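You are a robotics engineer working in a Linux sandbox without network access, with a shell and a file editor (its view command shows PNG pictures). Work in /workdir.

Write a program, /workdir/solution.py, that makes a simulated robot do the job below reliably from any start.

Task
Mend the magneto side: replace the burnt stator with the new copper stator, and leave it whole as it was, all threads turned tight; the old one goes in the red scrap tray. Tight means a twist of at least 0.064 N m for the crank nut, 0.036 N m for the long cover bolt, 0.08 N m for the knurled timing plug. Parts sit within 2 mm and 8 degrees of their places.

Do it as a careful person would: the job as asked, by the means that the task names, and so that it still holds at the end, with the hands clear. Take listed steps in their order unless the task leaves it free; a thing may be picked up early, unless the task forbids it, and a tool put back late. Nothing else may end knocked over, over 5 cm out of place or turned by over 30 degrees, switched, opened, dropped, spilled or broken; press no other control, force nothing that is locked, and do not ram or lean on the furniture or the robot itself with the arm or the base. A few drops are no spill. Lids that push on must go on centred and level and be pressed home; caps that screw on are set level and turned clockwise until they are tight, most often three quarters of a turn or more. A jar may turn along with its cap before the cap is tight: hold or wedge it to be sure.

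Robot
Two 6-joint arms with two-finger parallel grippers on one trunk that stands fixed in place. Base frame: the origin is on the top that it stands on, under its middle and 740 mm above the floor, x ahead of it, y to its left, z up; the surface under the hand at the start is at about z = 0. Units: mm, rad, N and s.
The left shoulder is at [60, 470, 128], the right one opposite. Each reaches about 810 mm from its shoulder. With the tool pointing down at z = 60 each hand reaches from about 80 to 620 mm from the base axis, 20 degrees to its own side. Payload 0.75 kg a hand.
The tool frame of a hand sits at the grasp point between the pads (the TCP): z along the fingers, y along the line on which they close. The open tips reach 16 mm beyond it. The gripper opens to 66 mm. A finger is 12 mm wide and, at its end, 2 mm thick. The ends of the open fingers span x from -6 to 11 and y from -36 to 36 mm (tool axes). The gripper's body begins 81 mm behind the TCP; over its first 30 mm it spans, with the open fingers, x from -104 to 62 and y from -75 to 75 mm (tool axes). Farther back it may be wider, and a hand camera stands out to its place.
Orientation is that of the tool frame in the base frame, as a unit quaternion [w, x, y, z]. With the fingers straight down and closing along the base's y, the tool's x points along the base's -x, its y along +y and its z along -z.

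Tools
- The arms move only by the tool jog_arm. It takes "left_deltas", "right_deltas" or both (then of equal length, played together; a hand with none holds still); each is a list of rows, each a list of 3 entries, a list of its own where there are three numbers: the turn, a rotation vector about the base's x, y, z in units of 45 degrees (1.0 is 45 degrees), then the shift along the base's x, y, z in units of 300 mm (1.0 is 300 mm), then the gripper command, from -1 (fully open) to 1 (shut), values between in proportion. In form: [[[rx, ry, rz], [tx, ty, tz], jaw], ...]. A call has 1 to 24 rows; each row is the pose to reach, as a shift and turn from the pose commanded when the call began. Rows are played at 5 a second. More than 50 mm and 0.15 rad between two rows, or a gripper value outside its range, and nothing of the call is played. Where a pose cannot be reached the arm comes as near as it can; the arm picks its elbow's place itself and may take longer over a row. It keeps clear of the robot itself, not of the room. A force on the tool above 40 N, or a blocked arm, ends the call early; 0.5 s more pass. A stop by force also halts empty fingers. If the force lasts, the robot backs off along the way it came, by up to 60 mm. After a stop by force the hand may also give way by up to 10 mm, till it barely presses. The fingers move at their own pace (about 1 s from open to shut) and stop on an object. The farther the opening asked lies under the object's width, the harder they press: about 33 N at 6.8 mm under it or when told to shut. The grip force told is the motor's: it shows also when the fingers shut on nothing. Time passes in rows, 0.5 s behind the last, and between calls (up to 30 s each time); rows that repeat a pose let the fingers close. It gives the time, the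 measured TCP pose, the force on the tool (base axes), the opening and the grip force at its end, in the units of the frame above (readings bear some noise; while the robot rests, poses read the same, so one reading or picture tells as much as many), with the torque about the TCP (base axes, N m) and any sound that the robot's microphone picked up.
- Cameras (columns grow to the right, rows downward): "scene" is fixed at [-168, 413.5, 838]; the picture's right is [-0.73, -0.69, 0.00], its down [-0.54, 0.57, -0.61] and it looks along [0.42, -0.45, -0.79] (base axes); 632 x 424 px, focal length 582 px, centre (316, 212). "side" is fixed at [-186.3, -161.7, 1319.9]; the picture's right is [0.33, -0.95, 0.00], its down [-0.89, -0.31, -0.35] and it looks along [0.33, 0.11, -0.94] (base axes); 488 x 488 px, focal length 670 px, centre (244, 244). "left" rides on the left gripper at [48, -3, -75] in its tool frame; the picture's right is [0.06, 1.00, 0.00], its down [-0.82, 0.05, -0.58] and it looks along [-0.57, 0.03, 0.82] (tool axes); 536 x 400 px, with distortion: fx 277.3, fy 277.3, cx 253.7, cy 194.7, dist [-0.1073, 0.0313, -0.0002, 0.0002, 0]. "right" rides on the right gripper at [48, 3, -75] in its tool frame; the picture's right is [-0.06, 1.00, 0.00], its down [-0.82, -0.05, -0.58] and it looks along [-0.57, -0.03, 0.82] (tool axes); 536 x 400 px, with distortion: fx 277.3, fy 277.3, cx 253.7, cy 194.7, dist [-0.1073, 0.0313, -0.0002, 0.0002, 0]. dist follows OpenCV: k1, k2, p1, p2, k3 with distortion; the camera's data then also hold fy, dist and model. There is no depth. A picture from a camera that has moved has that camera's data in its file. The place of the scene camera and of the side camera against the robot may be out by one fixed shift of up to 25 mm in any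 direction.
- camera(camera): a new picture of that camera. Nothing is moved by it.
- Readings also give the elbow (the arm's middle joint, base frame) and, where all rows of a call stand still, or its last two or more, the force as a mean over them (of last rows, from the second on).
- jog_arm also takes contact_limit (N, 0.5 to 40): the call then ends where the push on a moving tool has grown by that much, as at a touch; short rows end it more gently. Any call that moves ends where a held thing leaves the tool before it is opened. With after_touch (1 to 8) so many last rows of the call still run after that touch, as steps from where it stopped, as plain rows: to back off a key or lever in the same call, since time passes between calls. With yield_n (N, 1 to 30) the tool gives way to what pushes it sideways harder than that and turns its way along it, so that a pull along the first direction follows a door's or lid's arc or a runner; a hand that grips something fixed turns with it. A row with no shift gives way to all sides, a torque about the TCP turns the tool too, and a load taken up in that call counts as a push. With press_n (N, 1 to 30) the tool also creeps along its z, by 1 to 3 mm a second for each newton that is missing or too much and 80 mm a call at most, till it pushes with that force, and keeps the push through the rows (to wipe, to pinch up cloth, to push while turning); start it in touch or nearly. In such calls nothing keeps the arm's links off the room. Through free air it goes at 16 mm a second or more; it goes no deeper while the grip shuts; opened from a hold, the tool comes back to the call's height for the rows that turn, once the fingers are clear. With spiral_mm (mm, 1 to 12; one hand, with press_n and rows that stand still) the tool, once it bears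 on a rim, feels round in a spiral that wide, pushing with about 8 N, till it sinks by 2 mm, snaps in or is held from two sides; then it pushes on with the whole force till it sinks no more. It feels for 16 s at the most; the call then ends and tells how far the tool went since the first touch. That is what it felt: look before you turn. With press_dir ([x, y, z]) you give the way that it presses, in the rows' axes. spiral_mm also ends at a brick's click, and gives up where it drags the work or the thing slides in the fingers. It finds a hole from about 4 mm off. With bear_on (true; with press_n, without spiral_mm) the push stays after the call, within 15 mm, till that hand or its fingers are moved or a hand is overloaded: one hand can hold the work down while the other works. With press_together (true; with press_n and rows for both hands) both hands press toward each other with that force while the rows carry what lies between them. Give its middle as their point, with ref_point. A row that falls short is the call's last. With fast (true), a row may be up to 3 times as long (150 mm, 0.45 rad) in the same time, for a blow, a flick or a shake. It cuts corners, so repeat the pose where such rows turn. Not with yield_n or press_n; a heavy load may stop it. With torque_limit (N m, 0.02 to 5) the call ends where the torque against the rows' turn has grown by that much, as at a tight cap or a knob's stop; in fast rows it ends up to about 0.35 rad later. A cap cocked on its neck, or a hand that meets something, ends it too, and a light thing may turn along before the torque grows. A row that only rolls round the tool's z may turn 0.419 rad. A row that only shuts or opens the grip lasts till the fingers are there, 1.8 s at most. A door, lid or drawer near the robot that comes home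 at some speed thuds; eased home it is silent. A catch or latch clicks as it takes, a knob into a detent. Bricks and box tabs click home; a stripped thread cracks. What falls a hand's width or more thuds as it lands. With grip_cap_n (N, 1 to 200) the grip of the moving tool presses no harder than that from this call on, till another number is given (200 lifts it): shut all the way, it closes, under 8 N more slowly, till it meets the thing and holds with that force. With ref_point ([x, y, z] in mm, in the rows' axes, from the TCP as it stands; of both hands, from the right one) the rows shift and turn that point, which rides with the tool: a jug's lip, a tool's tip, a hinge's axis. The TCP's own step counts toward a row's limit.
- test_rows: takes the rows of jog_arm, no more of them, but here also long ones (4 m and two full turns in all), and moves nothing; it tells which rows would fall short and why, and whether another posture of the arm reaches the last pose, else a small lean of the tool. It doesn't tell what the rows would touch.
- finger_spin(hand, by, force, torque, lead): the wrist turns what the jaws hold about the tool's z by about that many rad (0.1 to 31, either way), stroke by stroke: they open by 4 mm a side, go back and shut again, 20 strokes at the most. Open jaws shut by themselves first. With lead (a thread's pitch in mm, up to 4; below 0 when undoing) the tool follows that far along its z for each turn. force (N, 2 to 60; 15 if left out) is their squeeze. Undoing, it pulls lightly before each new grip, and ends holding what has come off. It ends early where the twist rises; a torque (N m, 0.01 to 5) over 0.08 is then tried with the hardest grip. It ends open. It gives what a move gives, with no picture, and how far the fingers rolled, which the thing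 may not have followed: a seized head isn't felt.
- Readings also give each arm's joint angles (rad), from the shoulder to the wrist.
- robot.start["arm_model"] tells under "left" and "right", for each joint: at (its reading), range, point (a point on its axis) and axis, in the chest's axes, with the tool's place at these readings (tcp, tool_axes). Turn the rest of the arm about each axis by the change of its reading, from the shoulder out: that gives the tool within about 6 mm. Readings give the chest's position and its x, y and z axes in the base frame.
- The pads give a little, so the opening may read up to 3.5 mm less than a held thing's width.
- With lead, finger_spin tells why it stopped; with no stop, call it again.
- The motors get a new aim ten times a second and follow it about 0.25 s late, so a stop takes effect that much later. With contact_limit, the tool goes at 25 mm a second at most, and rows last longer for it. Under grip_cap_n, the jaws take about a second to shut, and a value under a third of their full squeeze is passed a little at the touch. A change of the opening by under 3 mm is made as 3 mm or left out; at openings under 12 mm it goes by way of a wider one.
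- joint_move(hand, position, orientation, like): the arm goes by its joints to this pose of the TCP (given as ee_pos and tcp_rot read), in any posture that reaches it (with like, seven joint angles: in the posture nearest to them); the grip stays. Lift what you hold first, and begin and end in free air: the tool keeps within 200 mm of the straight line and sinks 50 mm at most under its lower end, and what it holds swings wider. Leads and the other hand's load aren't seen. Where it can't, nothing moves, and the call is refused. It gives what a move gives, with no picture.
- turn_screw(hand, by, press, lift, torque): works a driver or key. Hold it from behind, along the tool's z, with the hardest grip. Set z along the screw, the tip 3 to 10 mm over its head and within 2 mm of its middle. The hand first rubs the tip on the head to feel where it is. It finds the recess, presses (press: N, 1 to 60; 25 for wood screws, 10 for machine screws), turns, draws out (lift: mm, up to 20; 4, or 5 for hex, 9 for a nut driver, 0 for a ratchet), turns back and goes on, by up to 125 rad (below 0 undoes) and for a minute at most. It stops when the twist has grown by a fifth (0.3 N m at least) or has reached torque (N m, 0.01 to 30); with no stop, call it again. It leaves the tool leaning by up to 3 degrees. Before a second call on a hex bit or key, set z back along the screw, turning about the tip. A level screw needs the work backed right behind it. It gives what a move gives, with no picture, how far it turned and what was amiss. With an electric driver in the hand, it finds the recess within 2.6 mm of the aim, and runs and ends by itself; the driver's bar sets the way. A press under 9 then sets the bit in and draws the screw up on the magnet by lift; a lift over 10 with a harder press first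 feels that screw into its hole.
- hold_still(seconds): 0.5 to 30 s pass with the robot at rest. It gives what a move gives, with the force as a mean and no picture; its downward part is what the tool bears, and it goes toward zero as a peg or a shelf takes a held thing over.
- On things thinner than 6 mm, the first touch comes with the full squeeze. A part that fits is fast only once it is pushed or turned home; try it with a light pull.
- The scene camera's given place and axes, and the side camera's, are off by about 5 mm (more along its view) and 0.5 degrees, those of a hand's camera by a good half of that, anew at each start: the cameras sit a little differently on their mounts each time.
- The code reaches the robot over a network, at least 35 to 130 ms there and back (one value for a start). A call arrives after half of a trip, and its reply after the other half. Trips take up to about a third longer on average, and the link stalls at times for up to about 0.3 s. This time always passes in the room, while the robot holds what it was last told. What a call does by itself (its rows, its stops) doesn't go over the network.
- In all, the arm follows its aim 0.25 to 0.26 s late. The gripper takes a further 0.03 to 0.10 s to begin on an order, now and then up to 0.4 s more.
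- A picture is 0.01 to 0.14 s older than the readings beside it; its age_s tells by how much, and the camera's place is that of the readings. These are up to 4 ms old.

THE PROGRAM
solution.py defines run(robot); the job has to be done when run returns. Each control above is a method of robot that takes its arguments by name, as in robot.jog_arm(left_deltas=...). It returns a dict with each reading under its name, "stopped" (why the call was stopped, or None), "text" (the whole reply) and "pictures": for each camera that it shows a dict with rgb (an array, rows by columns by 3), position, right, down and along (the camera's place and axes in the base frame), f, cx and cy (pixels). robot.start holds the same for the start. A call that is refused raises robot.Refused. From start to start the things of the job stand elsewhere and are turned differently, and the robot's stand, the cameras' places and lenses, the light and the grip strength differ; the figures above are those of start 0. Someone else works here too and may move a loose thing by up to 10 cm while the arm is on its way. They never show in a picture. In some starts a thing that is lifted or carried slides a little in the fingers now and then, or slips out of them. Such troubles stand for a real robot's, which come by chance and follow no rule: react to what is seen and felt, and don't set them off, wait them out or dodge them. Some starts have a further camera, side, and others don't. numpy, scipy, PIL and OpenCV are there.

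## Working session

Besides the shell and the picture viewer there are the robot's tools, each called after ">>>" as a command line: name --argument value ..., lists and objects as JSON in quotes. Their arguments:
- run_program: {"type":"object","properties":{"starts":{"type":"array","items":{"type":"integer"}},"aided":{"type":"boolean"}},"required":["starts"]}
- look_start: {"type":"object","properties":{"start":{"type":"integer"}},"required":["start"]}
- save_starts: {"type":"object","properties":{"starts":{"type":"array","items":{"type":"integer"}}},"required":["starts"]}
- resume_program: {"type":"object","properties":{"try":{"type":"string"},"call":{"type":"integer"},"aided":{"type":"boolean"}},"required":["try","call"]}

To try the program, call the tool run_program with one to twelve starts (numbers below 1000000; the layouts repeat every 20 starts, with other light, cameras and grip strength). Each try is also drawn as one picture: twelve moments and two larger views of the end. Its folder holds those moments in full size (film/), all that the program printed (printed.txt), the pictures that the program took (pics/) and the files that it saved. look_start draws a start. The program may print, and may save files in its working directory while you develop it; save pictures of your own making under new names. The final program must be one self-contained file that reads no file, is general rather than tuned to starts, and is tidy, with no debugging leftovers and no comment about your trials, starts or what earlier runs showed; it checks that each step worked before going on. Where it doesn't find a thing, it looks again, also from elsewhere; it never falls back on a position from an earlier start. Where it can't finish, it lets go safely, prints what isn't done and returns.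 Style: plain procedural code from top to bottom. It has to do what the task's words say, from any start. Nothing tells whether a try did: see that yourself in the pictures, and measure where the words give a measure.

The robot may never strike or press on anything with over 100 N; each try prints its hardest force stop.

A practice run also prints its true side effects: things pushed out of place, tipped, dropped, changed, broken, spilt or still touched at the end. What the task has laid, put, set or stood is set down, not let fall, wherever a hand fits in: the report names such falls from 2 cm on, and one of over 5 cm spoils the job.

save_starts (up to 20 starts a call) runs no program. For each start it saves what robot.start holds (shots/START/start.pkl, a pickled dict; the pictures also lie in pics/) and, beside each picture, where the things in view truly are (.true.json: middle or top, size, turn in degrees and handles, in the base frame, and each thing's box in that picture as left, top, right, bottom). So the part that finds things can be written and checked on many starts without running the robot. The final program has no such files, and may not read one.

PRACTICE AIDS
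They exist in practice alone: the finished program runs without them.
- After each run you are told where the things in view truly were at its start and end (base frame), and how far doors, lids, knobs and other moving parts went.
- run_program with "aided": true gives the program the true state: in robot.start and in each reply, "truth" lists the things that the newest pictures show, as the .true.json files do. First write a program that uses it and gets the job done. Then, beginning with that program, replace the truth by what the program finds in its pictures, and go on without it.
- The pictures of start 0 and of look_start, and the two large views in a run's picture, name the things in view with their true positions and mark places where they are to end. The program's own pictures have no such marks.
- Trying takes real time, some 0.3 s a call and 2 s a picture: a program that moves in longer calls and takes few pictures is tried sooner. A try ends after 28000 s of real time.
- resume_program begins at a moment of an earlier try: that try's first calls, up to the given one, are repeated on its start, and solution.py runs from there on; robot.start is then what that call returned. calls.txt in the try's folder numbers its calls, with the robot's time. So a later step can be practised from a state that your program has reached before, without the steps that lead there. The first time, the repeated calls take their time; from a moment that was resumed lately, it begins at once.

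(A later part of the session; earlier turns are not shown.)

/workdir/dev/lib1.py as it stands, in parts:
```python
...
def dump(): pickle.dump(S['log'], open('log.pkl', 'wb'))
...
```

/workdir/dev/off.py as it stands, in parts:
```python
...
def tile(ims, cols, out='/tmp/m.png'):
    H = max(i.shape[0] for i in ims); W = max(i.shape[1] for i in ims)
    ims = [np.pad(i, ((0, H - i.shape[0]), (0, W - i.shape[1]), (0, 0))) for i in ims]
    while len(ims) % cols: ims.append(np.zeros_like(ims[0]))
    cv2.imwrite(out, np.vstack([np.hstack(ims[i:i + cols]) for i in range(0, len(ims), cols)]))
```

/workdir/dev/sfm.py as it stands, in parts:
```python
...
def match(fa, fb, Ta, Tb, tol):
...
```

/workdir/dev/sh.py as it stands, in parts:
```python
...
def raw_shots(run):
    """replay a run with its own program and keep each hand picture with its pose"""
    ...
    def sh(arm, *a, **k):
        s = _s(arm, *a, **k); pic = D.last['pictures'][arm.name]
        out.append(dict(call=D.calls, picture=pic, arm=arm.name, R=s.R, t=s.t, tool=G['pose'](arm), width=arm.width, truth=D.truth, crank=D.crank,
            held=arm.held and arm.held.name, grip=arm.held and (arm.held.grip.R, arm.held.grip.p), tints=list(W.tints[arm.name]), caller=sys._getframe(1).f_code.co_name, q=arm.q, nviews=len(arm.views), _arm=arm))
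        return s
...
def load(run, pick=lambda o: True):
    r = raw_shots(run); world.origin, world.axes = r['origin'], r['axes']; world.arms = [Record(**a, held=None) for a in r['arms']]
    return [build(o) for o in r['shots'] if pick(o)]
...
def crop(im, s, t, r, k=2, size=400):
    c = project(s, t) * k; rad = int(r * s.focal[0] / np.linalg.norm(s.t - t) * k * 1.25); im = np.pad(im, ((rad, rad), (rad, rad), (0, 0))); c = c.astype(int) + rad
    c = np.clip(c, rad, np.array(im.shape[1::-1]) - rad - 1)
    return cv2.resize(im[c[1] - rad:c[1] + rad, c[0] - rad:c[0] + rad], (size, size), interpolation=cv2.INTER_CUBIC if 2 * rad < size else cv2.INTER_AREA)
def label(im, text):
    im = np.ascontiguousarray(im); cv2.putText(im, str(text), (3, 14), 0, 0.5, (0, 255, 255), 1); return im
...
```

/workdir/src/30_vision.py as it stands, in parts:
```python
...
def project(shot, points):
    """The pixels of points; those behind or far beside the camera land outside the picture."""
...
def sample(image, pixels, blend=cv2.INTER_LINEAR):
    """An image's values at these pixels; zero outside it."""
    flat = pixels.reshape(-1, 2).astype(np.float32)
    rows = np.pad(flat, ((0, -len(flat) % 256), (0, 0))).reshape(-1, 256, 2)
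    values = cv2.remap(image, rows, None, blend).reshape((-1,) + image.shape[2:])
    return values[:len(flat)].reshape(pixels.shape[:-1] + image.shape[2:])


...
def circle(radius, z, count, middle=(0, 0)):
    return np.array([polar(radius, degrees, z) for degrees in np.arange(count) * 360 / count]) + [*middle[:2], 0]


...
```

>>> run_program --starts '[200,202,203,205,207,212,215,216,219,210]' --aided true

```text
start 200: the program ran to its end; ended at 1018 s after 586 calls; force stops 0; side effects: none; picture: runs/040_start200/film.png
truly, at the start (base frame, mm): small sprocket middle [270.0, -72.0, 69.0], turned -90.0 degrees; domed magneto cover middle [244.0, 69.0, 94.0], turned -90.0 degrees; neutral switch middle [200.0, -65.0, 64.0], turned -90.0 degrees; copper stator middle [178.0, -263.0, 8.0], turned -18.0 degrees; sprocket collar middle [270.0, -72.0, 81.0], turned -90.0 degrees; long cover bolt middle [316.0, 22.0, 88.0], turned -90.0 degrees; long cover bolt middle [242.0, 140.0, 88.0], turned -90.0 degrees; long cover bolt middle [177.0, 18.0, 88.0], turned -90.0 degrees; knurled timing plug middle [245.0, 60.0, 130.0], turned -90.0 degrees; mag scrap top [314.0, 249.0, 4.0], turned -108.0 degrees; red scrap tray middle [314.0, 249.0, 11.0], turned -108.0 degrees; leaflet middle [530.0, -85.0, 133.0], turned -80.0 degrees
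truly, at the end (base frame, mm): small flywheel middle [245.0, 60.0, 75.0], turned -90.0 degrees; thick washer middle [245.0, 60.0, 96.0], turned -83.0 degrees; small sprocket middle [270.0, -72.0, 69.0], turned -90.0 degrees; hollow dowel middle [309.0, 110.0, 60.0], turned -89.0 degrees; hollow dowel middle [175.0, 101.0, 60.0], turned -89.0 degrees; domed magneto cover middle [291.0, 444.0, 34.0], turned -90.0 degrees; oil seal middle [270.0, -72.0, 55.0], turned -90.0 degrees; neutral switch middle [200.0, -65.0, 64.0], turned -90.0 degrees; copper stator middle [178.0, -263.0, 8.0], turned -18.0 degrees; pick-up coil middle [303.0, 60.0, 64.0], turned -90.0 degrees; sprocket collar middle [270.0, -72.0, 81.0], turned -90.0 degrees; crank nut middle [256.0, 100.0, 88.0], turned -116.0 degrees; long cover bolt middle [362.0, 398.0, 37.0], turned 93.0 degrees; long cover bolt middle [289.0, 516.0, 37.0], turned 92.0 degrees; long cover bolt middle [224.0, 393.0, 37.0], turned 78.0 degrees; knurled timing plug middle [292.0, 435.0, 70.0], turned -90.0 degrees

start 202: the program ran to its end; ended at 760 s after 436 calls; force stops 0; side effects: none; picture: runs/040_start202/film.png
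truly, at the start (base frame, mm): small sprocket middle [220.0, -122.0, 69.0], turned -90.0 degrees; domed magneto cover middle [194.0, 19.0, 94.0], turned -90.0 degrees; neutral switch middle [150.0, -115.0, 64.0], turned -90.0 degrees; copper stator middle [107.0, -226.0, 8.0], turned 70.0 degrees; sprocket collar middle [220.0, -122.0, 81.0], turned -90.0 degrees; long cover bolt middle [266.0, -27.0, 88.0], turned -90.0 degrees; long cover bolt middle [192.0, 90.0, 88.0], turned -90.0 degrees; long cover bolt middle [127.0, -32.0, 88.0], turned -90.0 degrees; knurled timing plug middle [195.0, 10.0, 130.0], turned -90.0 degrees; mag scrap top [226.0, 229.0, 4.0], turned -86.0 degrees; leaflet middle [446.0, -118.0, 133.0], turned -87.0 degrees; red scrap tray middle [226.0, 229.0, 11.0], turned -86.0 degrees
truly, at the end (base frame, mm): small flywheel middle [195.0, 10.0, 75.0], turned -90.0 degrees; thick washer middle [195.0, 10.0, 96.0], turned -90.0 degrees; small sprocket middle [220.0, -122.0, 69.0], turned -90.0 degrees; hollow dowel middle [125.0, 51.0, 60.0], turned -89.0 degrees; domed magneto cover middle [414.0, 219.0, 34.0], turned -90.0 degrees; neutral switch middle [150.0, -115.0, 64.0], turned -90.0 degrees; copper stator middle [107.0, -226.0, 8.0], turned 70.0 degrees; pick-up coil middle [253.0, 10.0, 64.0], turned -90.0 degrees; sprocket collar middle [220.0, -122.0, 81.0], turned -90.0 degrees; crank nut middle [110.0, 91.0, 6.0], turned -147.0 degrees; long cover bolt middle [485.0, 173.0, 37.0], turned 174.0 degrees; long cover bolt middle [411.0, 291.0, 37.0], turned 66.0 degrees; long cover bolt middle [347.0, 168.0, 37.0], turned -99.0 degrees; knurled timing plug middle [415.0, 211.0, 70.0], turned -90.0 degrees; mag scrap top [226.0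, 229.0, 4.0], turned -86.0 degrees; leaflet middle [446.0, -118.0, 133.0], turned -87.0 degrees

start 203: the program ran to its end; ended at 1260 s after 716 calls; force stops 0; side effects: none; picture: runs/040_start203/film.png
truly, at the start (base frame, mm): small sprocket middle [270.0, -172.0, 69.0], turned -90.0 degrees; domed magneto cover middle [244.0, -31.0, 94.0], turned -90.0 degrees; neutral switch middle [200.0, -165.0, 64.0], turned -90.0 degrees; copper stator middle [111.0, -219.0, 8.0], turned -3.0 degrees; sprocket collar middle [270.0, -172.0, 81.0], turned -90.0 degrees; long cover bolt middle [316.0, -78.0, 88.0], turned -90.0 degrees; long cover bolt middle [242.0, 40.0, 88.0], turned -90.0 degrees; long cover bolt middle [177.0, -82.0, 88.0], turned -90.0 degrees; knurled timing plug middle [245.0, -40.0, 130.0], turned -90.0 degrees; mag scrap top [278.0, 171.0, 4.0], turned -60.0 degrees; red scrap tray middle [278.0, 171.0, 11.0], turned -60.0 degrees; leaflet middle [545.0, -41.0, 133.0], turned -84.0 degrees
truly, at the end (base frame, mm): small flywheel middle [122.0, -107.0, 50.0], turned -94.0 degrees; thick washer middle [269.0, -93.0, 57.0], turned 141.0 degrees; small sprocket middle [270.0, -172.0, 69.0], turned -90.0 degrees; hollow dowel middle [175.0, 0.0, 60.0], turned -90.0 degrees; domed magneto cover middle [455.0, -362.0, 34.0], turned -90.0 degrees; oil seal middle [245.0, -40.0, 55.0], turned -90.0 degrees; neutral switch middle [200.0, -165.0, 64.0], turned -90.0 degrees; copper stator middle [162.0, -122.0, 59.0], turned -126.0 degrees; pick-up coil middle [303.0, -40.0, 64.0], turned -90.0 degrees; sprocket collar middle [270.0, -172.0, 81.0], turned -90.0 degrees; crank nut middle [220.0, -60.0, 56.0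], turned 169.0 degrees; long cover bolt middle [526.0, -409.0, 37.0], turned 90.0 degrees; long cover bolt middle [453.0, -291.0, 37.0], turned 85.0 degrees; long cover bolt middle [388.0, -414.0, 37.0], turned 112.0 degrees; knurled timing plug middle [456.0, -371.0, 70.0], turned -90.0 degrees; burnt stator middle [279.0, 171.0, 12.0], turned -90.0 degrees

start 205: the program ran to its end; ended at 1530 s after 1005 calls; force stops 1, the hardest at 40 N; side effects: none; picture: runs/040_start205/film.png
truly, at the start (base frame, mm): small sprocket middle [270.0, -72.0, 69.0], turned -90.0 degrees; domed magneto cover middle [244.0, 69.0, 94.0], turned -90.0 degrees; neutral switch middle [200.0, -65.0, 64.0], turned -90.0 degrees; copper stator middle [102.0, -146.0, 8.0], turned 169.0 degrees; sprocket collar middle [270.0, -72.0, 81.0], turned -90.0 degrees; long cover bolt middle [316.0, 22.0, 88.0], turned -90.0 degrees; long cover bolt middle [242.0, 140.0, 88.0], turned -90.0 degrees; long cover bolt middle [177.0, 18.0, 88.0], turned -90.0 degrees; knurled timing plug middle [245.0, 60.0, 130.0], turned -90.0 degrees; mag scrap top [214.0, 325.0, 4.0], turned -75.0 degrees; leaflet middle [459.0, 62.0, 133.0], turned -93.0 degrees; red scrap tray middle [214.0, 325.0, 11.0], turned -75.0 degrees
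truly, at the end (base frame, mm): small flywheel middle [245.0, 60.0, 75.0], turned -90.0 degrees; thick washer middle [245.0, 60.0, 96.0], turned -90.0 degrees; small sprocket middle [270.0, -72.0, 69.0], turned -90.0 degrees; hollow dowel middle [309.0, 110.0, 60.0], turned -90.0 degrees; hollow dowel middle [175.0, 101.0, 60.0], turned -89.0 degrees; domed magneto cover middle [396.0, 404.0, 34.0], turned -90.0 degrees; neutral switch middle [200.0, -65.0, 64.0], turned -90.0 degrees; copper stator middle [102.0, -146.0, 8.0], turned 169.0 degrees; pick-up coil middle [303.0, 60.0, 64.0], turned -90.0 degrees; sprocket collar middle [270.0, -72.0, 81.0], turned -90.0 degrees; long cover bolt middle [469.0, 358.0, 37.0], turned 95.0 degrees; long cover bolt middle [395.0, 475.0, 37.0], turned 93.0 degrees; long cover bolt middle [330.0, 353.0, 37.0], turned 79.0 degrees; knurled timing plug middle [397.0, 395.0, 70.0], turned -90.0 degrees; mag scrap top [214.0, 325.0, 4.0], turned -75.0 degrees; leaflet middle [459.0, 62.0, 133.0], turned -93.0 degrees

start 207: the program ran to its end; ended at 1166 s after 657 calls; force stops 1, the hardest at 40 N; side effects: none; picture: runs/040_start207/film.png
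truly, at the start (base frame, mm): small sprocket middle [220.0, -172.0, 69.0], turned -90.0 degrees; domed magneto cover middle [194.0, -31.0, 94.0], turned -90.0 degrees; neutral switch middle [150.0, -165.0, 64.0], turned -90.0 degrees; copper stator middle [25.0, -202.0, 8.0], turned -13.0 degrees; sprocket collar middle [220.0, -172.0, 81.0], turned -90.0 degrees; long cover bolt middle [266.0, -77.0, 88.0], turned -90.0 degrees; long cover bolt middle [192.0, 40.0, 88.0], turned -90.0 degrees; long cover bolt middle [127.0, -82.0, 88.0], turned -90.0 degrees; knurled timing plug middle [195.0, -40.0, 130.0], turned -90.0 degrees; mag scrap top [225.0, 133.0, 4.0], turned -171.0 degrees; red scrap tray middle [225.0, 133.0, 11.0], turned -171.0 degrees; leaflet middle [494.0, -103.0, 133.0], turned -91.0 degrees
truly, at the end (base frame, mm): small flywheel middle [208.0, -137.0, 91.0], turned -89.0 degrees; thick washer middle [196.0, -95.0, 52.0], turned -95.0 degrees; small sprocket middle [220.0, -172.0, 69.0], turned -90.0 degrees; hollow dowel middle [259.0, 10.0, 60.0], turned -90.0 degrees; hollow dowel middle [125.0, 0.0, 60.0], turned -90.0 degrees; domed magneto cover middle [481.0, -422.0, 34.0], turned -89.0 degrees; oil seal middle [195.0, -40.0, 55.0], turned -90.0 degrees; neutral switch middle [150.0, -165.0, 64.0], turned -90.0 degrees; copper stator middle [25.0, -202.0, 8.0], turned -13.0 degrees; pick-up coil middle [253.0, -40.0, 64.0], turned -90.0 degrees; sprocket collar middle [220.0, -172.0, 81.0], turned -90.0 degrees; crank nut middle [250.0, -129.0, 58.0], turned 44.0 degrees; long cover bolt middle [552.0, -468.0, 37.0], turned 101.0 degrees; long cover bolt middle [477.0, -351.0, 37.0], turned 78.0 degrees; long cover bolt middle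 [414.0, -474.0, 37.0], turned 117.0 degrees; knurled timing plug middle [482.0, -431.0, 70.0], turned -89.0 degrees

start 212: the program ran to its end; ended at 593 s after 333 calls; force stops 0; side effects: none; picture: runs/040_start212/film.png
truly, at the start (base frame, mm): small sprocket middle [270.0, -172.0, 69.0], turned -90.0 degrees; domed magneto cover middle [244.0, -31.0, 94.0], turned -90.0 degrees; neutral switch middle [200.0, -165.0, 64.0], turned -90.0 degrees; copper stator middle [77.0, -273.0, 8.0], turned -135.0 degrees; sprocket collar middle [270.0, -172.0, 81.0], turned -90.0 degrees; long cover bolt middle [316.0, -78.0, 88.0], turned -90.0 degrees; long cover bolt middle [242.0, 40.0, 88.0], turned -90.0 degrees; long cover bolt middle [177.0, -82.0, 88.0], turned -90.0 degrees; knurled timing plug middle [245.0, -40.0, 130.0], turned -90.0 degrees; mag scrap top [218.0, 167.0, 4.0], turned -70.0 degrees; red scrap tray middle [218.0, 167.0, 11.0], turned -70.0 degrees; leaflet middle [543.0, -57.0, 133.0], turned -95.0 degrees
truly, at the end (base frame, mm): small flywheel middle [245.0, -40.0, 75.0], turned -90.0 degrees; small sprocket middle [270.0, -172.0, 69.0], turned -90.0 degrees; domed magneto cover middle [290.0, -54.0, 103.0], turned -88.0 degrees; neutral switch middle [200.0, -165.0, 64.0], turned -90.0 degrees; copper stator middle [77.0, -273.0, 8.0], turned -135.0 degrees; sprocket collar middle [270.0, -172.0, 81.0], turned -90.0 degrees; long cover bolt middle [360.0, -95.0, 73.0], turned 88.0 degrees; long cover bolt middle [285.0, 17.0, 107.0], turned 1.0 degrees; long cover bolt middle [226.0, -109.0, 106.0], turned 91.0 degrees; knurled timing plug middle [300.0, -67.0, 136.0], turned -88.0 degrees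; mag scrap top [218.0, 167.0, 4.0], turned -70.0 degrees; leaflet middle [543.0, -57.0, 133.0], turned -95.0 degrees; red scrap tray middle [218.0, 167.0, 11.0], turned -70.0 degrees

start 215: the program ran to its end; ended at 1423 s after 831 calls; force stops 0; side effects: mag flywheel on the floor; picture: runs/040_start215/film.png
truly, at the start (base frame, mm): small sprocket middle [220.0, -72.0, 69.0], turned -90.0 degrees; domed magneto cover middle [194.0, 69.0, 94.0], turned -90.0 degrees; neutral switch middle [150.0, -65.0, 64.0], turned -90.0 degrees; copper stator middle [99.0, -218.0, 8.0], turned 17.0 degrees; sprocket collar middle [220.0, -72.0, 81.0], turned -90.0 degrees; long cover bolt middle [266.0, 22.0, 88.0], turned -90.0 degrees; long cover bolt middle [192.0, 140.0, 88.0], turned -90.0 degrees; long cover bolt middle [127.0, 18.0, 88.0], turned -90.0 degrees; knurled timing plug middle [195.0, 60.0, 130.0], turned -90.0 degrees; mag scrap top [223.0, 324.0, 4.0], turned -96.0 degrees; red scrap tray middle [223.0, 324.0, 11.0], turned -96.0 degrees; leaflet middle [402.0, 12.0, 133.0], turned -86.0 degrees
truly, at the end (base frame, mm): thick washer middle [3.0, 343.0, 2.0], turned -146.0 degrees; small sprocket middle [220.0, -72.0, 69.0], turned -90.0 degrees; hollow dowel middle [259.0, 110.0, 60.0], turned -89.0 degrees; hollow dowel middle [125.0, 101.0, 60.0], turned -89.0 degrees; domed magneto cover middle [422.0, 353.0, 34.0], turned -90.0 degrees; oil seal middle [195.0, 60.0, 55.0], turned -90.0 degrees; neutral switch middle [150.0, -65.0, 64.0], turned -90.0 degrees; copper stator middle [147.0, -63.0, 60.0], turned -73.0 degrees; pick-up coil middle [253.0, 60.0, 64.0], turned -90.0 degrees; sprocket collar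 middle [220.0, -72.0, 81.0], turned -90.0 degrees; crank nut middle [171.0, 153.0, 56.0], turned -17.0 degrees; long cover bolt middle [492.0, 307.0, 37.0], turned 136.0 degrees; long cover bolt middle [419.0, 425.0, 37.0], turned 76.0 degrees; long cover bolt middle [354.0, 302.0, 37.0], turned -9.0 degrees; knurled timing plug middle [423.0, 344.0, 70.0], turned -90.0 degrees; burnt stator middle [227.0, 322.0, 12.0], turned -89.0 degrees

start 216: the program ran to its end; ended at 1724 s after 1095 calls; force stops 0; side effects: none; picture: runs/040_start216/film.png
truly, at the start (base frame, mm): small sprocket middle [270.0, -72.0, 69.0], turned -90.0 degrees; domed magneto cover middle [244.0, 69.0, 94.0], turned -90.0 degrees; neutral switch middle [200.0, -65.0, 64.0], turned -90.0 degrees; copper stator middle [61.0, -233.0, 8.0], turned 158.0 degrees; sprocket collar middle [270.0, -72.0, 81.0], turned -90.0 degrees; long cover bolt middle [316.0, 23.0, 88.0], turned -90.0 degrees; long cover bolt middle [242.0, 140.0, 88.0], turned -90.0 degrees; long cover bolt middle [177.0, 18.0, 88.0], turned -90.0 degrees; knurled timing plug middle [245.0, 60.0, 130.0], turned -90.0 degrees; mag scrap top [210.0, 274.0, 4.0], turned -95.0 degrees; leaflet middle [513.0, -98.0, 133.0], turned -88.0 degrees; red scrap tray middle [210.0, 274.0, 11.0], turned -95.0 degrees
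truly, at the end (base frame, mm): small flywheel middle [245.0, 60.0, 75.0], turned -89.0 degrees; thick washer middle [245.0, 60.0, 96.0], turned -89.0 degrees; small sprocket middle [270.0, -72.0, 69.0], turned -90.0 degrees; hollow dowel middle [309.0, 110.0, 60.0], turned -90.0 degrees; hollow dowel middle [175.0, 101.0, 60.0], turned -90.0 degrees; domed magneto cover middle [481.0, 277.0, 34.0], turned -90.0 degrees; neutral switch middle [200.0, -65.0, 64.0], turned -90.0 degrees; copper stator middle [61.0, -233.0, 8.0], turned 158.0 degrees; pick-up coil middle [303.0, 60.0, 64.0], turned -90.0 degrees; sprocket collar middle [270.0, -72.0, 81.0], turned -90.0 degrees; crank nut middle [188.0, 50.0, 59.0], turned -80.0 degrees; long cover bolt middle [553.0, 232.0, 37.0], turned 91.0 degrees; long cover bolt middle [478.0, 349.0, 37.0], turned 91.0 degrees; long cover bolt middle [414.0, 226.0, 37.0], turned 76.0 degrees; knurled timing plug middle [482.0, 269.0, 70.0], turned -90.0 degrees; mag scrap top [210.0, 274.0, 4.0], turned -95.0 degrees

start 219: the program ran to its end; ended at 1338 s after 822 calls; force stops 17, the hardest at 56 N; side effects: none; picture: runs/040_start219/film.png
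truly, at the start (base frame, mm): small sprocket middle [220.0, -122.0, 69.0], turned -90.0 degrees; domed magneto cover middle [194.0, 19.0, 94.0], turned -90.0 degrees; neutral switch middle [150.0, -115.0, 64.0], turned -90.0 degrees; copper stator middle [91.0, -296.0, 8.0], turned 107.0 degrees; sprocket collar middle [220.0, -122.0, 81.0], turned -90.0 degrees; long cover bolt middle [266.0, -28.0, 88.0], turned -90.0 degrees; long cover bolt middle [192.0, 90.0, 88.0], turned -90.0 degrees; long cover bolt middle [127.0, -32.0, 88.0], turned -90.0 degrees; knurled timing plug middle [195.0, 10.0, 130.0], turned -90.0 degrees; mag scrap top [169.0, 278.0, 4.0], turned -76.0 degrees; leaflet middle [479.0, -59.0, 133.0], turned -95.0 degrees; red scrap tray middle [169.0, 278.0, 11.0], turned -76.0 degrees
truly, at the end (base frame, mm): small flywheel middle [-58.0, 254.0, 4.0], turned 29.0 degrees; thick washer middle [271.0, 100.0, 2.0], turned -158.0 degrees; small sprocket middle [220.0, -122.0, 69.0], turned -90.0 degrees; hollow dowel middle [259.0, 60.0, 60.0], turned -90.0 degrees; hollow dowel middle [125.0, 51.0, 60.0], turned -89.0 degrees; domed magneto cover middle [465.0, 278.0, 34.0], turned -90.0 degrees; oil seal middle [195.0, 10.0, 55.0], turned -90.0 degrees; neutral switch middle [150.0, -115.0, 64.0], turned -90.0 degrees; copper stator middle [159.0, -42.0, 67.0], turned -76.0 degrees; pick-up coil middle [253.0, 10.0, 64.0], turned -90.0 degrees; sprocket collar middle [220.0, -122.0, 81.0], turned -90.0 degrees; crank nut middle [238.0, 98.0, 60.0], turned 28.0 degrees; long cover bolt middle [537.0, 231.0, 37.0], turned 29.0 degrees; long cover bolt middle [464.0, 348.0, 37.0], turned 82.0 degrees; long cover bolt middle [398.0, 226.0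, 37.0], turned -74.0 degrees; knurled timing plug middle [466.0, 269.0, 70.0], turned -90.0 degrees

start 210: the program ran to its end; ended at 1140 s after 671 calls; force stops 0; side effects: none; picture: runs/040_start210/film.png
truly, at the start (base frame, mm): small sprocket middle [270.0, -172.0, 69.0], turned -90.0 degrees; domed magneto cover middle [244.0, -31.0, 94.0], turned -90.0 degrees; neutral switch middle [200.0, -165.0, 64.0], turned -90.0 degrees; copper stator middle [198.0, -254.0, 9.0], turned 174.0 degrees; sprocket collar middle [270.0, -172.0, 81.0], turned -90.0 degrees; long cover bolt middle [316.0, -78.0, 88.0], turned -90.0 degrees; long cover bolt middle [242.0, 40.0, 88.0], turned -90.0 degrees; long cover bolt middle [177.0, -82.0, 88.0], turned -90.0 degrees; knurled timing plug middle [245.0, -40.0, 130.0], turned -90.0 degrees; mag scrap top [165.0, 220.0, 4.0], turned -85.0 degrees; leaflet middle [501.0, -140.0, 133.0], turned -102.0 degrees; red scrap tray middle [165.0, 220.0, 11.0], turned -85.0 degrees
truly, at the end (base frame, mm): small flywheel middle [249.0, -67.0, 92.0], turned -110.0 degrees; thick washer middle [186.0, -142.0, 52.0], turned -107.0 degrees; small sprocket middle [270.0, -172.0, 69.0], turned -90.0 degrees; hollow dowel middle [309.0, 10.0, 60.0], turned -90.0 degrees; domed magneto cover middle [437.0, -452.0, 34.0], turned -90.0 degrees; neutral switch middle [200.0, -165.0, 64.0], turned -90.0 degrees; copper stator middle [198.0, -254.0, 9.0], turned 174.0 degrees; sprocket collar middle [270.0, -172.0, 81.0], turned -90.0 degrees; crank nut middle [252.0, 15.0, 59.0], turned -37.0 degrees; long cover bolt middle [507.0, -499.0, 37.0], turned 88.0 degrees; long cover bolt middle [434.0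, -381.0, 37.0], turned 93.0 degrees; long cover bolt middle [369.0, -503.0, 37.0], turned 103.0 degrees; knurled timing plug middle [438.0, -461.0, 70.0], turned -90.0 degrees; burnt stator middle [245.0, -40.0, 66.0], turned -90.0 degrees; mag scrap top [165.0, 220.0, 4.0], turned -85.0 degrees; leaflet middle [501.0, -140.0, 133.0], turned -102.0 degrees
```

```bash
cd /workdir; for r in runs/040_*; do echo "== $r"; grep "DROP\|RECOV\|FAILED\|STUCK\|Error" $r/log.txt | sed 's/\[ *-\?[0-9]*\.[0-9]* *-\?[0-9]*\.[0-9]* *-\?[0-9]*\.[0-9]* *\]//' | sed 's/RECOVERED.*/ ok/' | cut -c1-130 | head -40; done
```

```text
== runs/040_start200
[351 605] DROP nut  T[11, 40, 88] y-26 t180
[470 823] FAILED nut the left arm cannot reach a place that it needs 
[586 1018] STUCK the washer could not be moved
== runs/040_start202
[373 652] DROP nut  T[-85, 81, 6] y-57 t180
[435 759] FAILED nut the left arm cannot reach a place that it needs 
[436 760] STUCK the left arm cannot reach a place that it needs
== runs/040_start203
[317 549] DROP nut  T[-43, -36, 60] y39 t97
[374 659] FAILED nut the nut was not found 
[436 736] DROP washer  T[24, -53, 57] y-129 t152
[491 819] FAILED washer the washer was not found T[24, -53, 57] y-129 t152
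[591 990] DROP copper stator  T[-68, -73, 64] y-4 t10
[643 1105] FAILED copper stator the copper stator was not found T[-68, -73, 64] y-4 t10
[664 1136] DROP flywheel  T[-123, -67, 50] y-4 t51
[714 1257] FAILED flywheel the flywheel was not found T[-123, -67, 50] y-4 t51
== runs/040_start205
[324 551] DROP nut  T[-251, 172, 9] y-177 t102
[379 658] FAILED nut the nut was not found 
[1005 1530] STUCK the washer was not found
== runs/040_start207
[354 622] DROP nut  T[55, -89, 58] y134 t165
[447 782] FAILED nut the nut could not be moved 
[499 847] DROP washer  T[1, -55, 52] y-5 t0
[558 962] FAILED washer the washer was not found T[1, -55, 52] y-5 t0
[603 1027] DROP flywheel  T[13, -97, 91] y1 t18
[655 1162] FAILED flywheel the flywheel was not found T[13, -97, 91] y1 t18
== runs/040_start210
[368 654] DROP nut  T[-55, -1, 60] y179 t90
[431 740] FAILED nut the nut could not be moved T[-55, -1, 60] y179 t90
[511 840] DROP washer  T[-24, -22, 85] y-5 t6
[573 948] FAILED washer the washer was not found T[-24, -22, 85] y-5 t6
[619 1010] DROP flywheel  T[4, -27, 92] y-20 t31
[669 1136] FAILED flywheel the flywheel was not found T[4, -27, 92] y-20 t31
== runs/040_start212
[281 476] DROP cover  T[45, -14, 103] y2 t16
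[331 591] FAILED cover the cover was not found T[45, -14, 103] y2 t16
== runs/040_start215
[394 646] DROP nut  T[-24, 93, 56] y73 t180
[449 766] FAILED nut the nut was not found T[-24, 93, 56] y73 t180
[499 830] DROP washer  T[-95, 104, 2] y-8 t0
[532 868]  ok
[558 900] DROP washer  T[-27, 29, 84] y-10 t0
[609 1004] FAILED washer the washer was not found T[-27, 29, 84] y-10 t0
[701 1141] DROP copper stator  T[-48, -123, 60] y17 t5
[752 1257] FAILED copper stator the copper stator was not found T[-48, -123, 60] y17 t5
[777 1293] DROP flywheel  T[-367, 105, -721] y-84 t180
[829 1418] FAILED flywheel the flywheel was not found 
== runs/040_start216
[356 624] DROP nut  T[-57, -10, 59] y10 t102
[467 835] FAILED nut the nut was not found 
[1095 1724] STUCK the washer was not found
== runs/040_start219
[380 641] DROP nut  T[41, 84, 56] y117 t0
[398 663] FAILED nut the left arm cannot reach a place that it needs T[41, 84, 56] y117 t0
[442 718] DROP washer  T[76, 90, 2] y-68 t0
[589 880] FAILED washer the washer could not be moved T[76, 90, 2] y-68 t0
[690 1036] DROP copper stator  T[-36, -52, 67] y14 t17
[742 1157] FAILED copper stator the copper stator was not found T[-36, -52, 67] y14 t17
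[766 1193] DROP flywheel  T[-237, 226, 5] y125 t62
[820 1333] FAILED flywheel the flywheel was not found 
```

```bash
cd /workdir; grep -H "left the fingers" runs/0[0-3]*/log.txt | cut -c1-170 | head -40; ls runs | cut -c1-3 | uniq -c | tr '\n' ' '
```

```text
runs/034_start16/log.txt:[589 994] LOST the washer left the fingers [ 99.7   99.51 139.25] T[185, 141, 57] y56 t0
runs/034_start3/log.txt:[348 610] LOST the flywheel left the fingers [  84.54 -490.06   62.13] T[77, -531, 19] y35 t0
runs/035_start101/log.txt:[428 686] LOST the flywheel left the fingers [-147.37  159.46  147.35] T[-137, 172, 19] y1 t0
runs/035_start101/log.txt:[545 825] LOST the nut left the fingers [  0.36  -0.05 138.84] T[0, 0, 110] y-92 t0
runs/035_start107/log.txt:[370 647] LOST the burnt stator left the fingers [  4.68   2.75 112.97] 
runs/036_start113/log.txt:[348 589] LOST the washer left the fingers [-119.51  118.34  133.57] T[-104, 105, 2] y-8 t0
runs/036_start113/log.txt:[401 657] LOST the flywheel left the fingers [ -0.95  -3.22 136.89] T[0, 0, 75] y-2 t0
runs/036_start114/log.txt:[721 1114] LOST the cover left the fingers [  4.13  -2.75 167.58] T[1, 7, 101] y8 t5
runs/037_start104/log.txt:[513 758] LOST the cover left the fingers T[-1, 9, 94] y0 t0
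runs/037_start104/log.txt:[529 777] LOST the cover left the fingers T[-2, 9, 94] y0 t0
runs/037_start113/log.txt:[298 478] LOST the cover left the fingers T[1, 10, 101] y-1 t2
runs/038_start101/log.txt:[235 399] LOST the cover left the fingers T[-1, 9, 94] y0 t0
runs/038_start101/log.txt:[267 432] LOST the cover left the fingers T[-1, 8, 94] y0 t0
runs/038_start101/log.txt:[337 518] LOST the cover left the fingers T[0, 9, 94] y0 t0
runs/038_start101/log.txt:[349 531] LOST the cover left the fingers T[-1, 9, 94] y0 t0
runs/038_start101/log.txt:[366 550] LOST the cover left the fingers T[0, 10, 100] y-1 t2
runs/038_start104/log.txt:[335 539] LOST the cover left the fingers T[-1, 8, 94] y0 t0
runs/038_start104/log.txt:[353 561] LOST the cover left the fingers T[-1, 9, 94] y0 t0
runs/038_start104/log.txt:[482 721] LOST the cover left the fingers T[-1, 8, 94] y0 t0
runs/038_start104/log.txt:[498 740] LOST the cover left the fingers T[-1, 9, 94] y0 t0
runs/038_start104/log.txt:[544 795] LOST the cover left the fingers T[0, 8, 94] y0 t0
runs/038_start104/log.txt:[627 904] LOST the cover left the fingers T[-1, 9, 94] y0 t0
runs/038_start104/log.txt:[639 917] LOST the cover left the fingers T[0, 9, 94] y0 t0
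runs/038_start104/log.txt:[656 938] LOST the cover left the fingers T[-2, 9, 94] y0 t0
runs/038_start104/log.txt:[673 958] LOST the cover left the fingers T[-1, 9, 94] y0 t0
runs/038_start104/log.txt:[690 980] LOST the cover left the fingers T[0, 9, 94] y0 t0
runs/038_start104/log.txt:[709 1003] LOST the cover left the fingers T[-1, 9, 94] y0 t0
runs/038_start104/log.txt:[724 1021] LOST the cover left the fingers T[1, 11, 101] y-2 t2
runs/038_start106/log.txt:[245 424] LOST the cover left the fingers T[-2, 9, 94] y0 t0
runs/038_start106/log.txt:[263 445] LOST the cover left the fingers T[-1, 8, 94] y0 t0
runs/038_start106/log.txt:[340 543] LOST the cover left the fingers T[-1, 8, 94] y0 t0
runs/038_start106/log.txt:[360 567] LOST the cover left the fingers T[-1, 8, 94] y0 t0
runs/038_start106/log.txt:[380 591] LOST the cover left the fingers T[-1, 9, 94] y0 t0
runs/038_start106/log.txt:[599 871] LOST the cover left the fingers T[0, 9, 94] y0 t0
runs/038_start106/log.txt:[647 927] LOST the cover left the fingers T[0, 8, 94] y0 t0
runs/038_start106/log.txt:[666 950] LOST the cover left the fingers T[-3, 11, 101] y2 t2
runs/038_start108/log.txt:[279 490] LOST the cover left the fingers T[-1, 9, 94] y0 t0
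runs/038_start108/log.txt:[292 505] LOST the cover left the fingers T[-2, 8, 94] y0 t0
runs/038_start108/log.txt:[313 532] LOST the cover left the fingers T[-1, 9, 94] y0 t0
runs/038_start108/log.txt:[332 556] LOST the cover left the fingers T[-1, 9, 94] y0 t0
      1 002       1 003       3 004       1 005       4 006       2 007       1 008       1 009       1 010       1 011       1 012       1 013       1 014       1 015       1 016       1 017       1 018       1 019       1 020       1 021       1 022       1 023       1 024       1 025       1 026       1 027       1 028       1 029       1 030       1 031       1 032       3 033       3 034       6 035      12 036       8 037       8 038      12 039      10 040 
```

```bash
cd /workdir; cat > /tmp/w/d1.py <<'E'
exec(open('/workdir/dev/sh.py').read())
import re
cases = []
for run in sorted(glob.glob('/workdir/runs/040_*')):
    run = os.path.basename(run); L = open(f'/workdir/runs/{run}/log.txt').read().split('\n')
    for i, l in enumerate(L):
        m = re.match(r'\[(\d+) \d+\] DROP ([a-z ]+) \[.*T\[(.*)\] y(\S+) t(\S+)', l)
        if m:
            end = [int(re.match(r'\[(\d+)', x).group(1)) for x in L[i:] if 'FAILED' in x or 'RECOVERED' in x or ' found ' in x][0]
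            cases.append(dict(run=run, a=int(m.group(1)), b=end, name=m.group(2), at=np.array(eval(m.group(3)), float), yaw=float(m.group(4)), tilt=float(m.group(5))))
cases.append(dict(run='039_start211', a=382, b=460, name='washer', at=np.array([25, -51, 57.]), yaw=0, tilt=154))
pickle.dump(cases, open('/tmp/w/cases.pkl', 'wb'))
sys.stdout = open('/dev/null', 'w')
for r in sorted({c['run'] for c in cases})[int(sys.argv[1])::2]: raw_shots(r)
E
(python /tmp/w/d1.py 0 & python /tmp/w/d1.py 1; wait) 2>&1 | tail -3; ls /tmp/shots | tail -12; sed -n '/DROP nut/,/FAILED/p' runs/040_start202/log.txt | grep -v guess | cut -c1-150 | head -20;  sed -n '/DROP nut/,/FAILED/p' runs/040_start219/log.txt | grep -v guess | cut -c1-150 | head; sed -n '/DROP washer/,/FAILED/p' runs/040_start219/log.txt | grep -v guess | cut -c1-150 | head -20
```

```text
038_start117.pkl
039_start211.pkl
040_start200.pkl
040_start202.pkl
040_start203.pkl
040_start205.pkl
040_start207.pkl
040_start210.pkl
040_start212.pkl
040_start215.pkl
040_start216.pkl
040_start219.pkl
[373 652] DROP nut [-60.48 120.93 134.83] T[-85, 81, 6] y-57 t180
[374 653] LOST the nut left the fingers [-60.57 120.83 135.03] T[-85, 81, 6] y-57 t180
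[401 705] found nut [ -55.67 -107.38   -0.98] 37.8 T[-85, 81, 6] y-57 t180
[405 712]  again [-0.38  2.44 -0.07] 37.9 0.05 0.05
[410 718] found nut [ -74.98 -103.42   -1.19] 10.8 
[413 723]  again [-0.41 -1.86  0.06] 11.8 0.2 0.2
[432 753] found nut [ -56.56 -101.67   -0.6 ] 30.6 
[435 759]  again [0. 0. 0.] 30.6 0.0 0.0
[435 759] FAILED nut the left arm cannot reach a place that it needs 
[380 641] DROP nut [ 72.57 146.31 136.84] T[41, 84, 56] y117 t0
[381 642] LOST the nut left the fingers [ 72.64 146.25 136.85] T[41, 84, 56] y117 t0
[389 650] found nut [70.4  10.17  1.31] -7.9 T[41, 84, 56] y117 t0
[393 656]  again [-4.03  0.3   0.14] -8.3 0.21 0.21
[398 663] found nut [  75.82 -131.99   -1.16] -0.6 T[41, 84, 56] y117 t0
[398 663] FAILED nut the left arm cannot reach a place that it needs T[41, 84, 56] y117 t0
[442 718] DROP washer [ 90.97 154.56 136.15] T[76, 90, 2] y-68 t0
[443 719] LOST the washer left the fingers [ 91.   154.38 136.14] T[76, 90, 2] y-68 t0
[451 727] found washer [75.84 88.35 -1.  ] 0.5 T[76, 90, 2] y-68 t0
[455 732]  again [0.9  1.48 0.06] 0.5 0.95 0.95
[457 734] STOP stopped in row 3 (left hand): the force on the tool passed its limit at 51 N (the readings are from after the 
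[459 735]  again [0.08 0.36 0.44] 0.5 0.93 0.95
[460 736] STOP stopped in row 3 (left hand): the force on the tool passed its limit at 46 N (the readings are from after the 
[463 740]  touch 50.89
[464 741] shut washer 0.0 [64.17 77.03 66.94] T[76, 90, 2] y-68 t0
[470 748] found washer [75.31 89.08 -0.96] 1.3 T[76, 90, 2] y-68 t0
[473 752]  again [1.51 1.21 0.35] 1.3 0.93 0.95
[475 754] STOP stopped in row 3 (left hand): the force on the tool passed its limit at 56 N (the readings are from after the 
[477 755]  again [-0.08  0.06  0.35] 1.3 0.93 0.93
[478 756] STOP stopped in row 3 (left hand): the force on the tool passed its limit at 46 N (the readings are from after the 
[481 759]  touch 50.37
[482 760] shut washer 0.0 [67.38 81.11 66.95] T[76, 90, 2] y-68 t0
[488 768] found washer [75.64 89.29 -0.36] 0.0 T[76, 90, 2] y-68 t0
[491 772]  again [0.85 0.96 0.09] 0.0 0.98 0.98
[493 774] STOP stopped in row 3 (left hand): the force on the tool passed its limit at 47 N (the readings are from after the 
[495 775]  again [ 0.35 -0.03 -0.1 ] 0.0 0.96 0.96
```

```bash
cd /workdir; cat > /tmp/w/d2.py <<'E'
exec(open('/workdir/dev/sh.py').read())
cases = pickle.load(open('/tmp/w/cases.pkl', 'rb'))
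def best_views(c):
    S = load(c['run'], lambda o: c['a'] <= o['call'] <= c['b'])
    def q(s):
        px = project(s, circle(14 if c['name'] in ('nut', 'washer') else 45, c['at'][2], 12, c['at']))
        v = s.t - c['at']
        return sample(s.clear, px).mean() * (v[2] / np.linalg.norm(v)) ** 2 / np.linalg.norm(v) ** 0.5
    return sorted(S, key=q, reverse=True)
if __name__ == '__main__':
    ims = []
    for c in cases:
        if c['name'] in sys.argv[1].split(',') and c['at'][2] > -10:
            S = best_views(c)
            for s in S[:2]:
                im = cv2.resize(s.rgb[:, :, ::-1], None, fx=2, fy=2, interpolation=cv2.INTER_CUBIC)
                ims.append(label(crop(im, s, c['at'], 30 if c['name'] in ('nut', 'washer') else 90, size=int(sys.argv[2])), f"{c['run'][-3:]} {s.call} t{c['tilt']:.0f}"))
    tile(ims, int(sys.argv[3]))
E
python /tmp/w/d2.py washer,nut 200 8 | head
```

```text
(no output)
```

View /tmp/m.png

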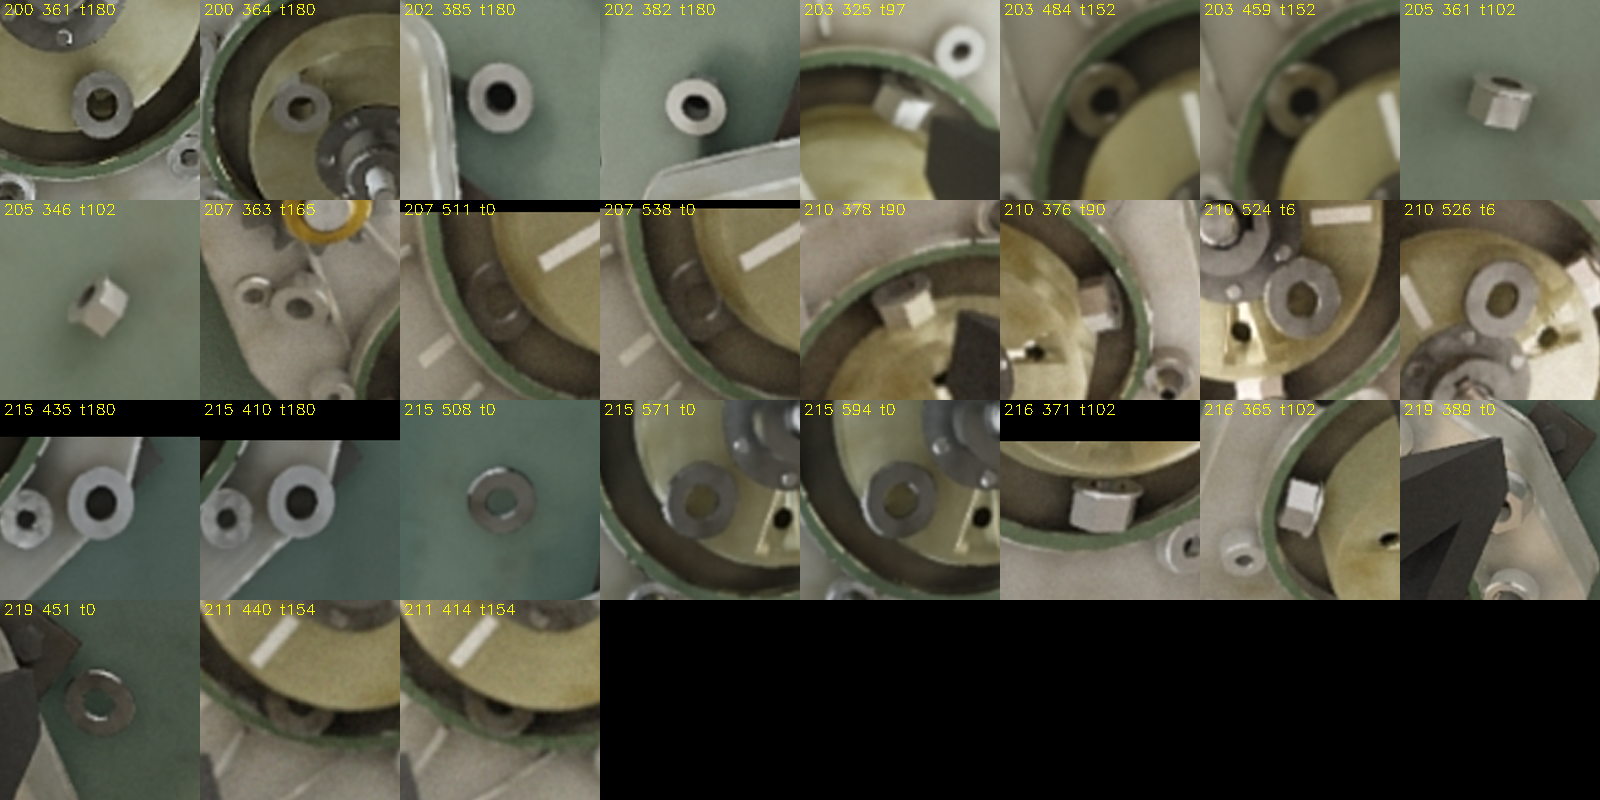

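```bash
cd /workdir; python /tmp/w/d2.py "flywheel,copper stator,cover" 260 6 | head
```

```text
(no output)
```

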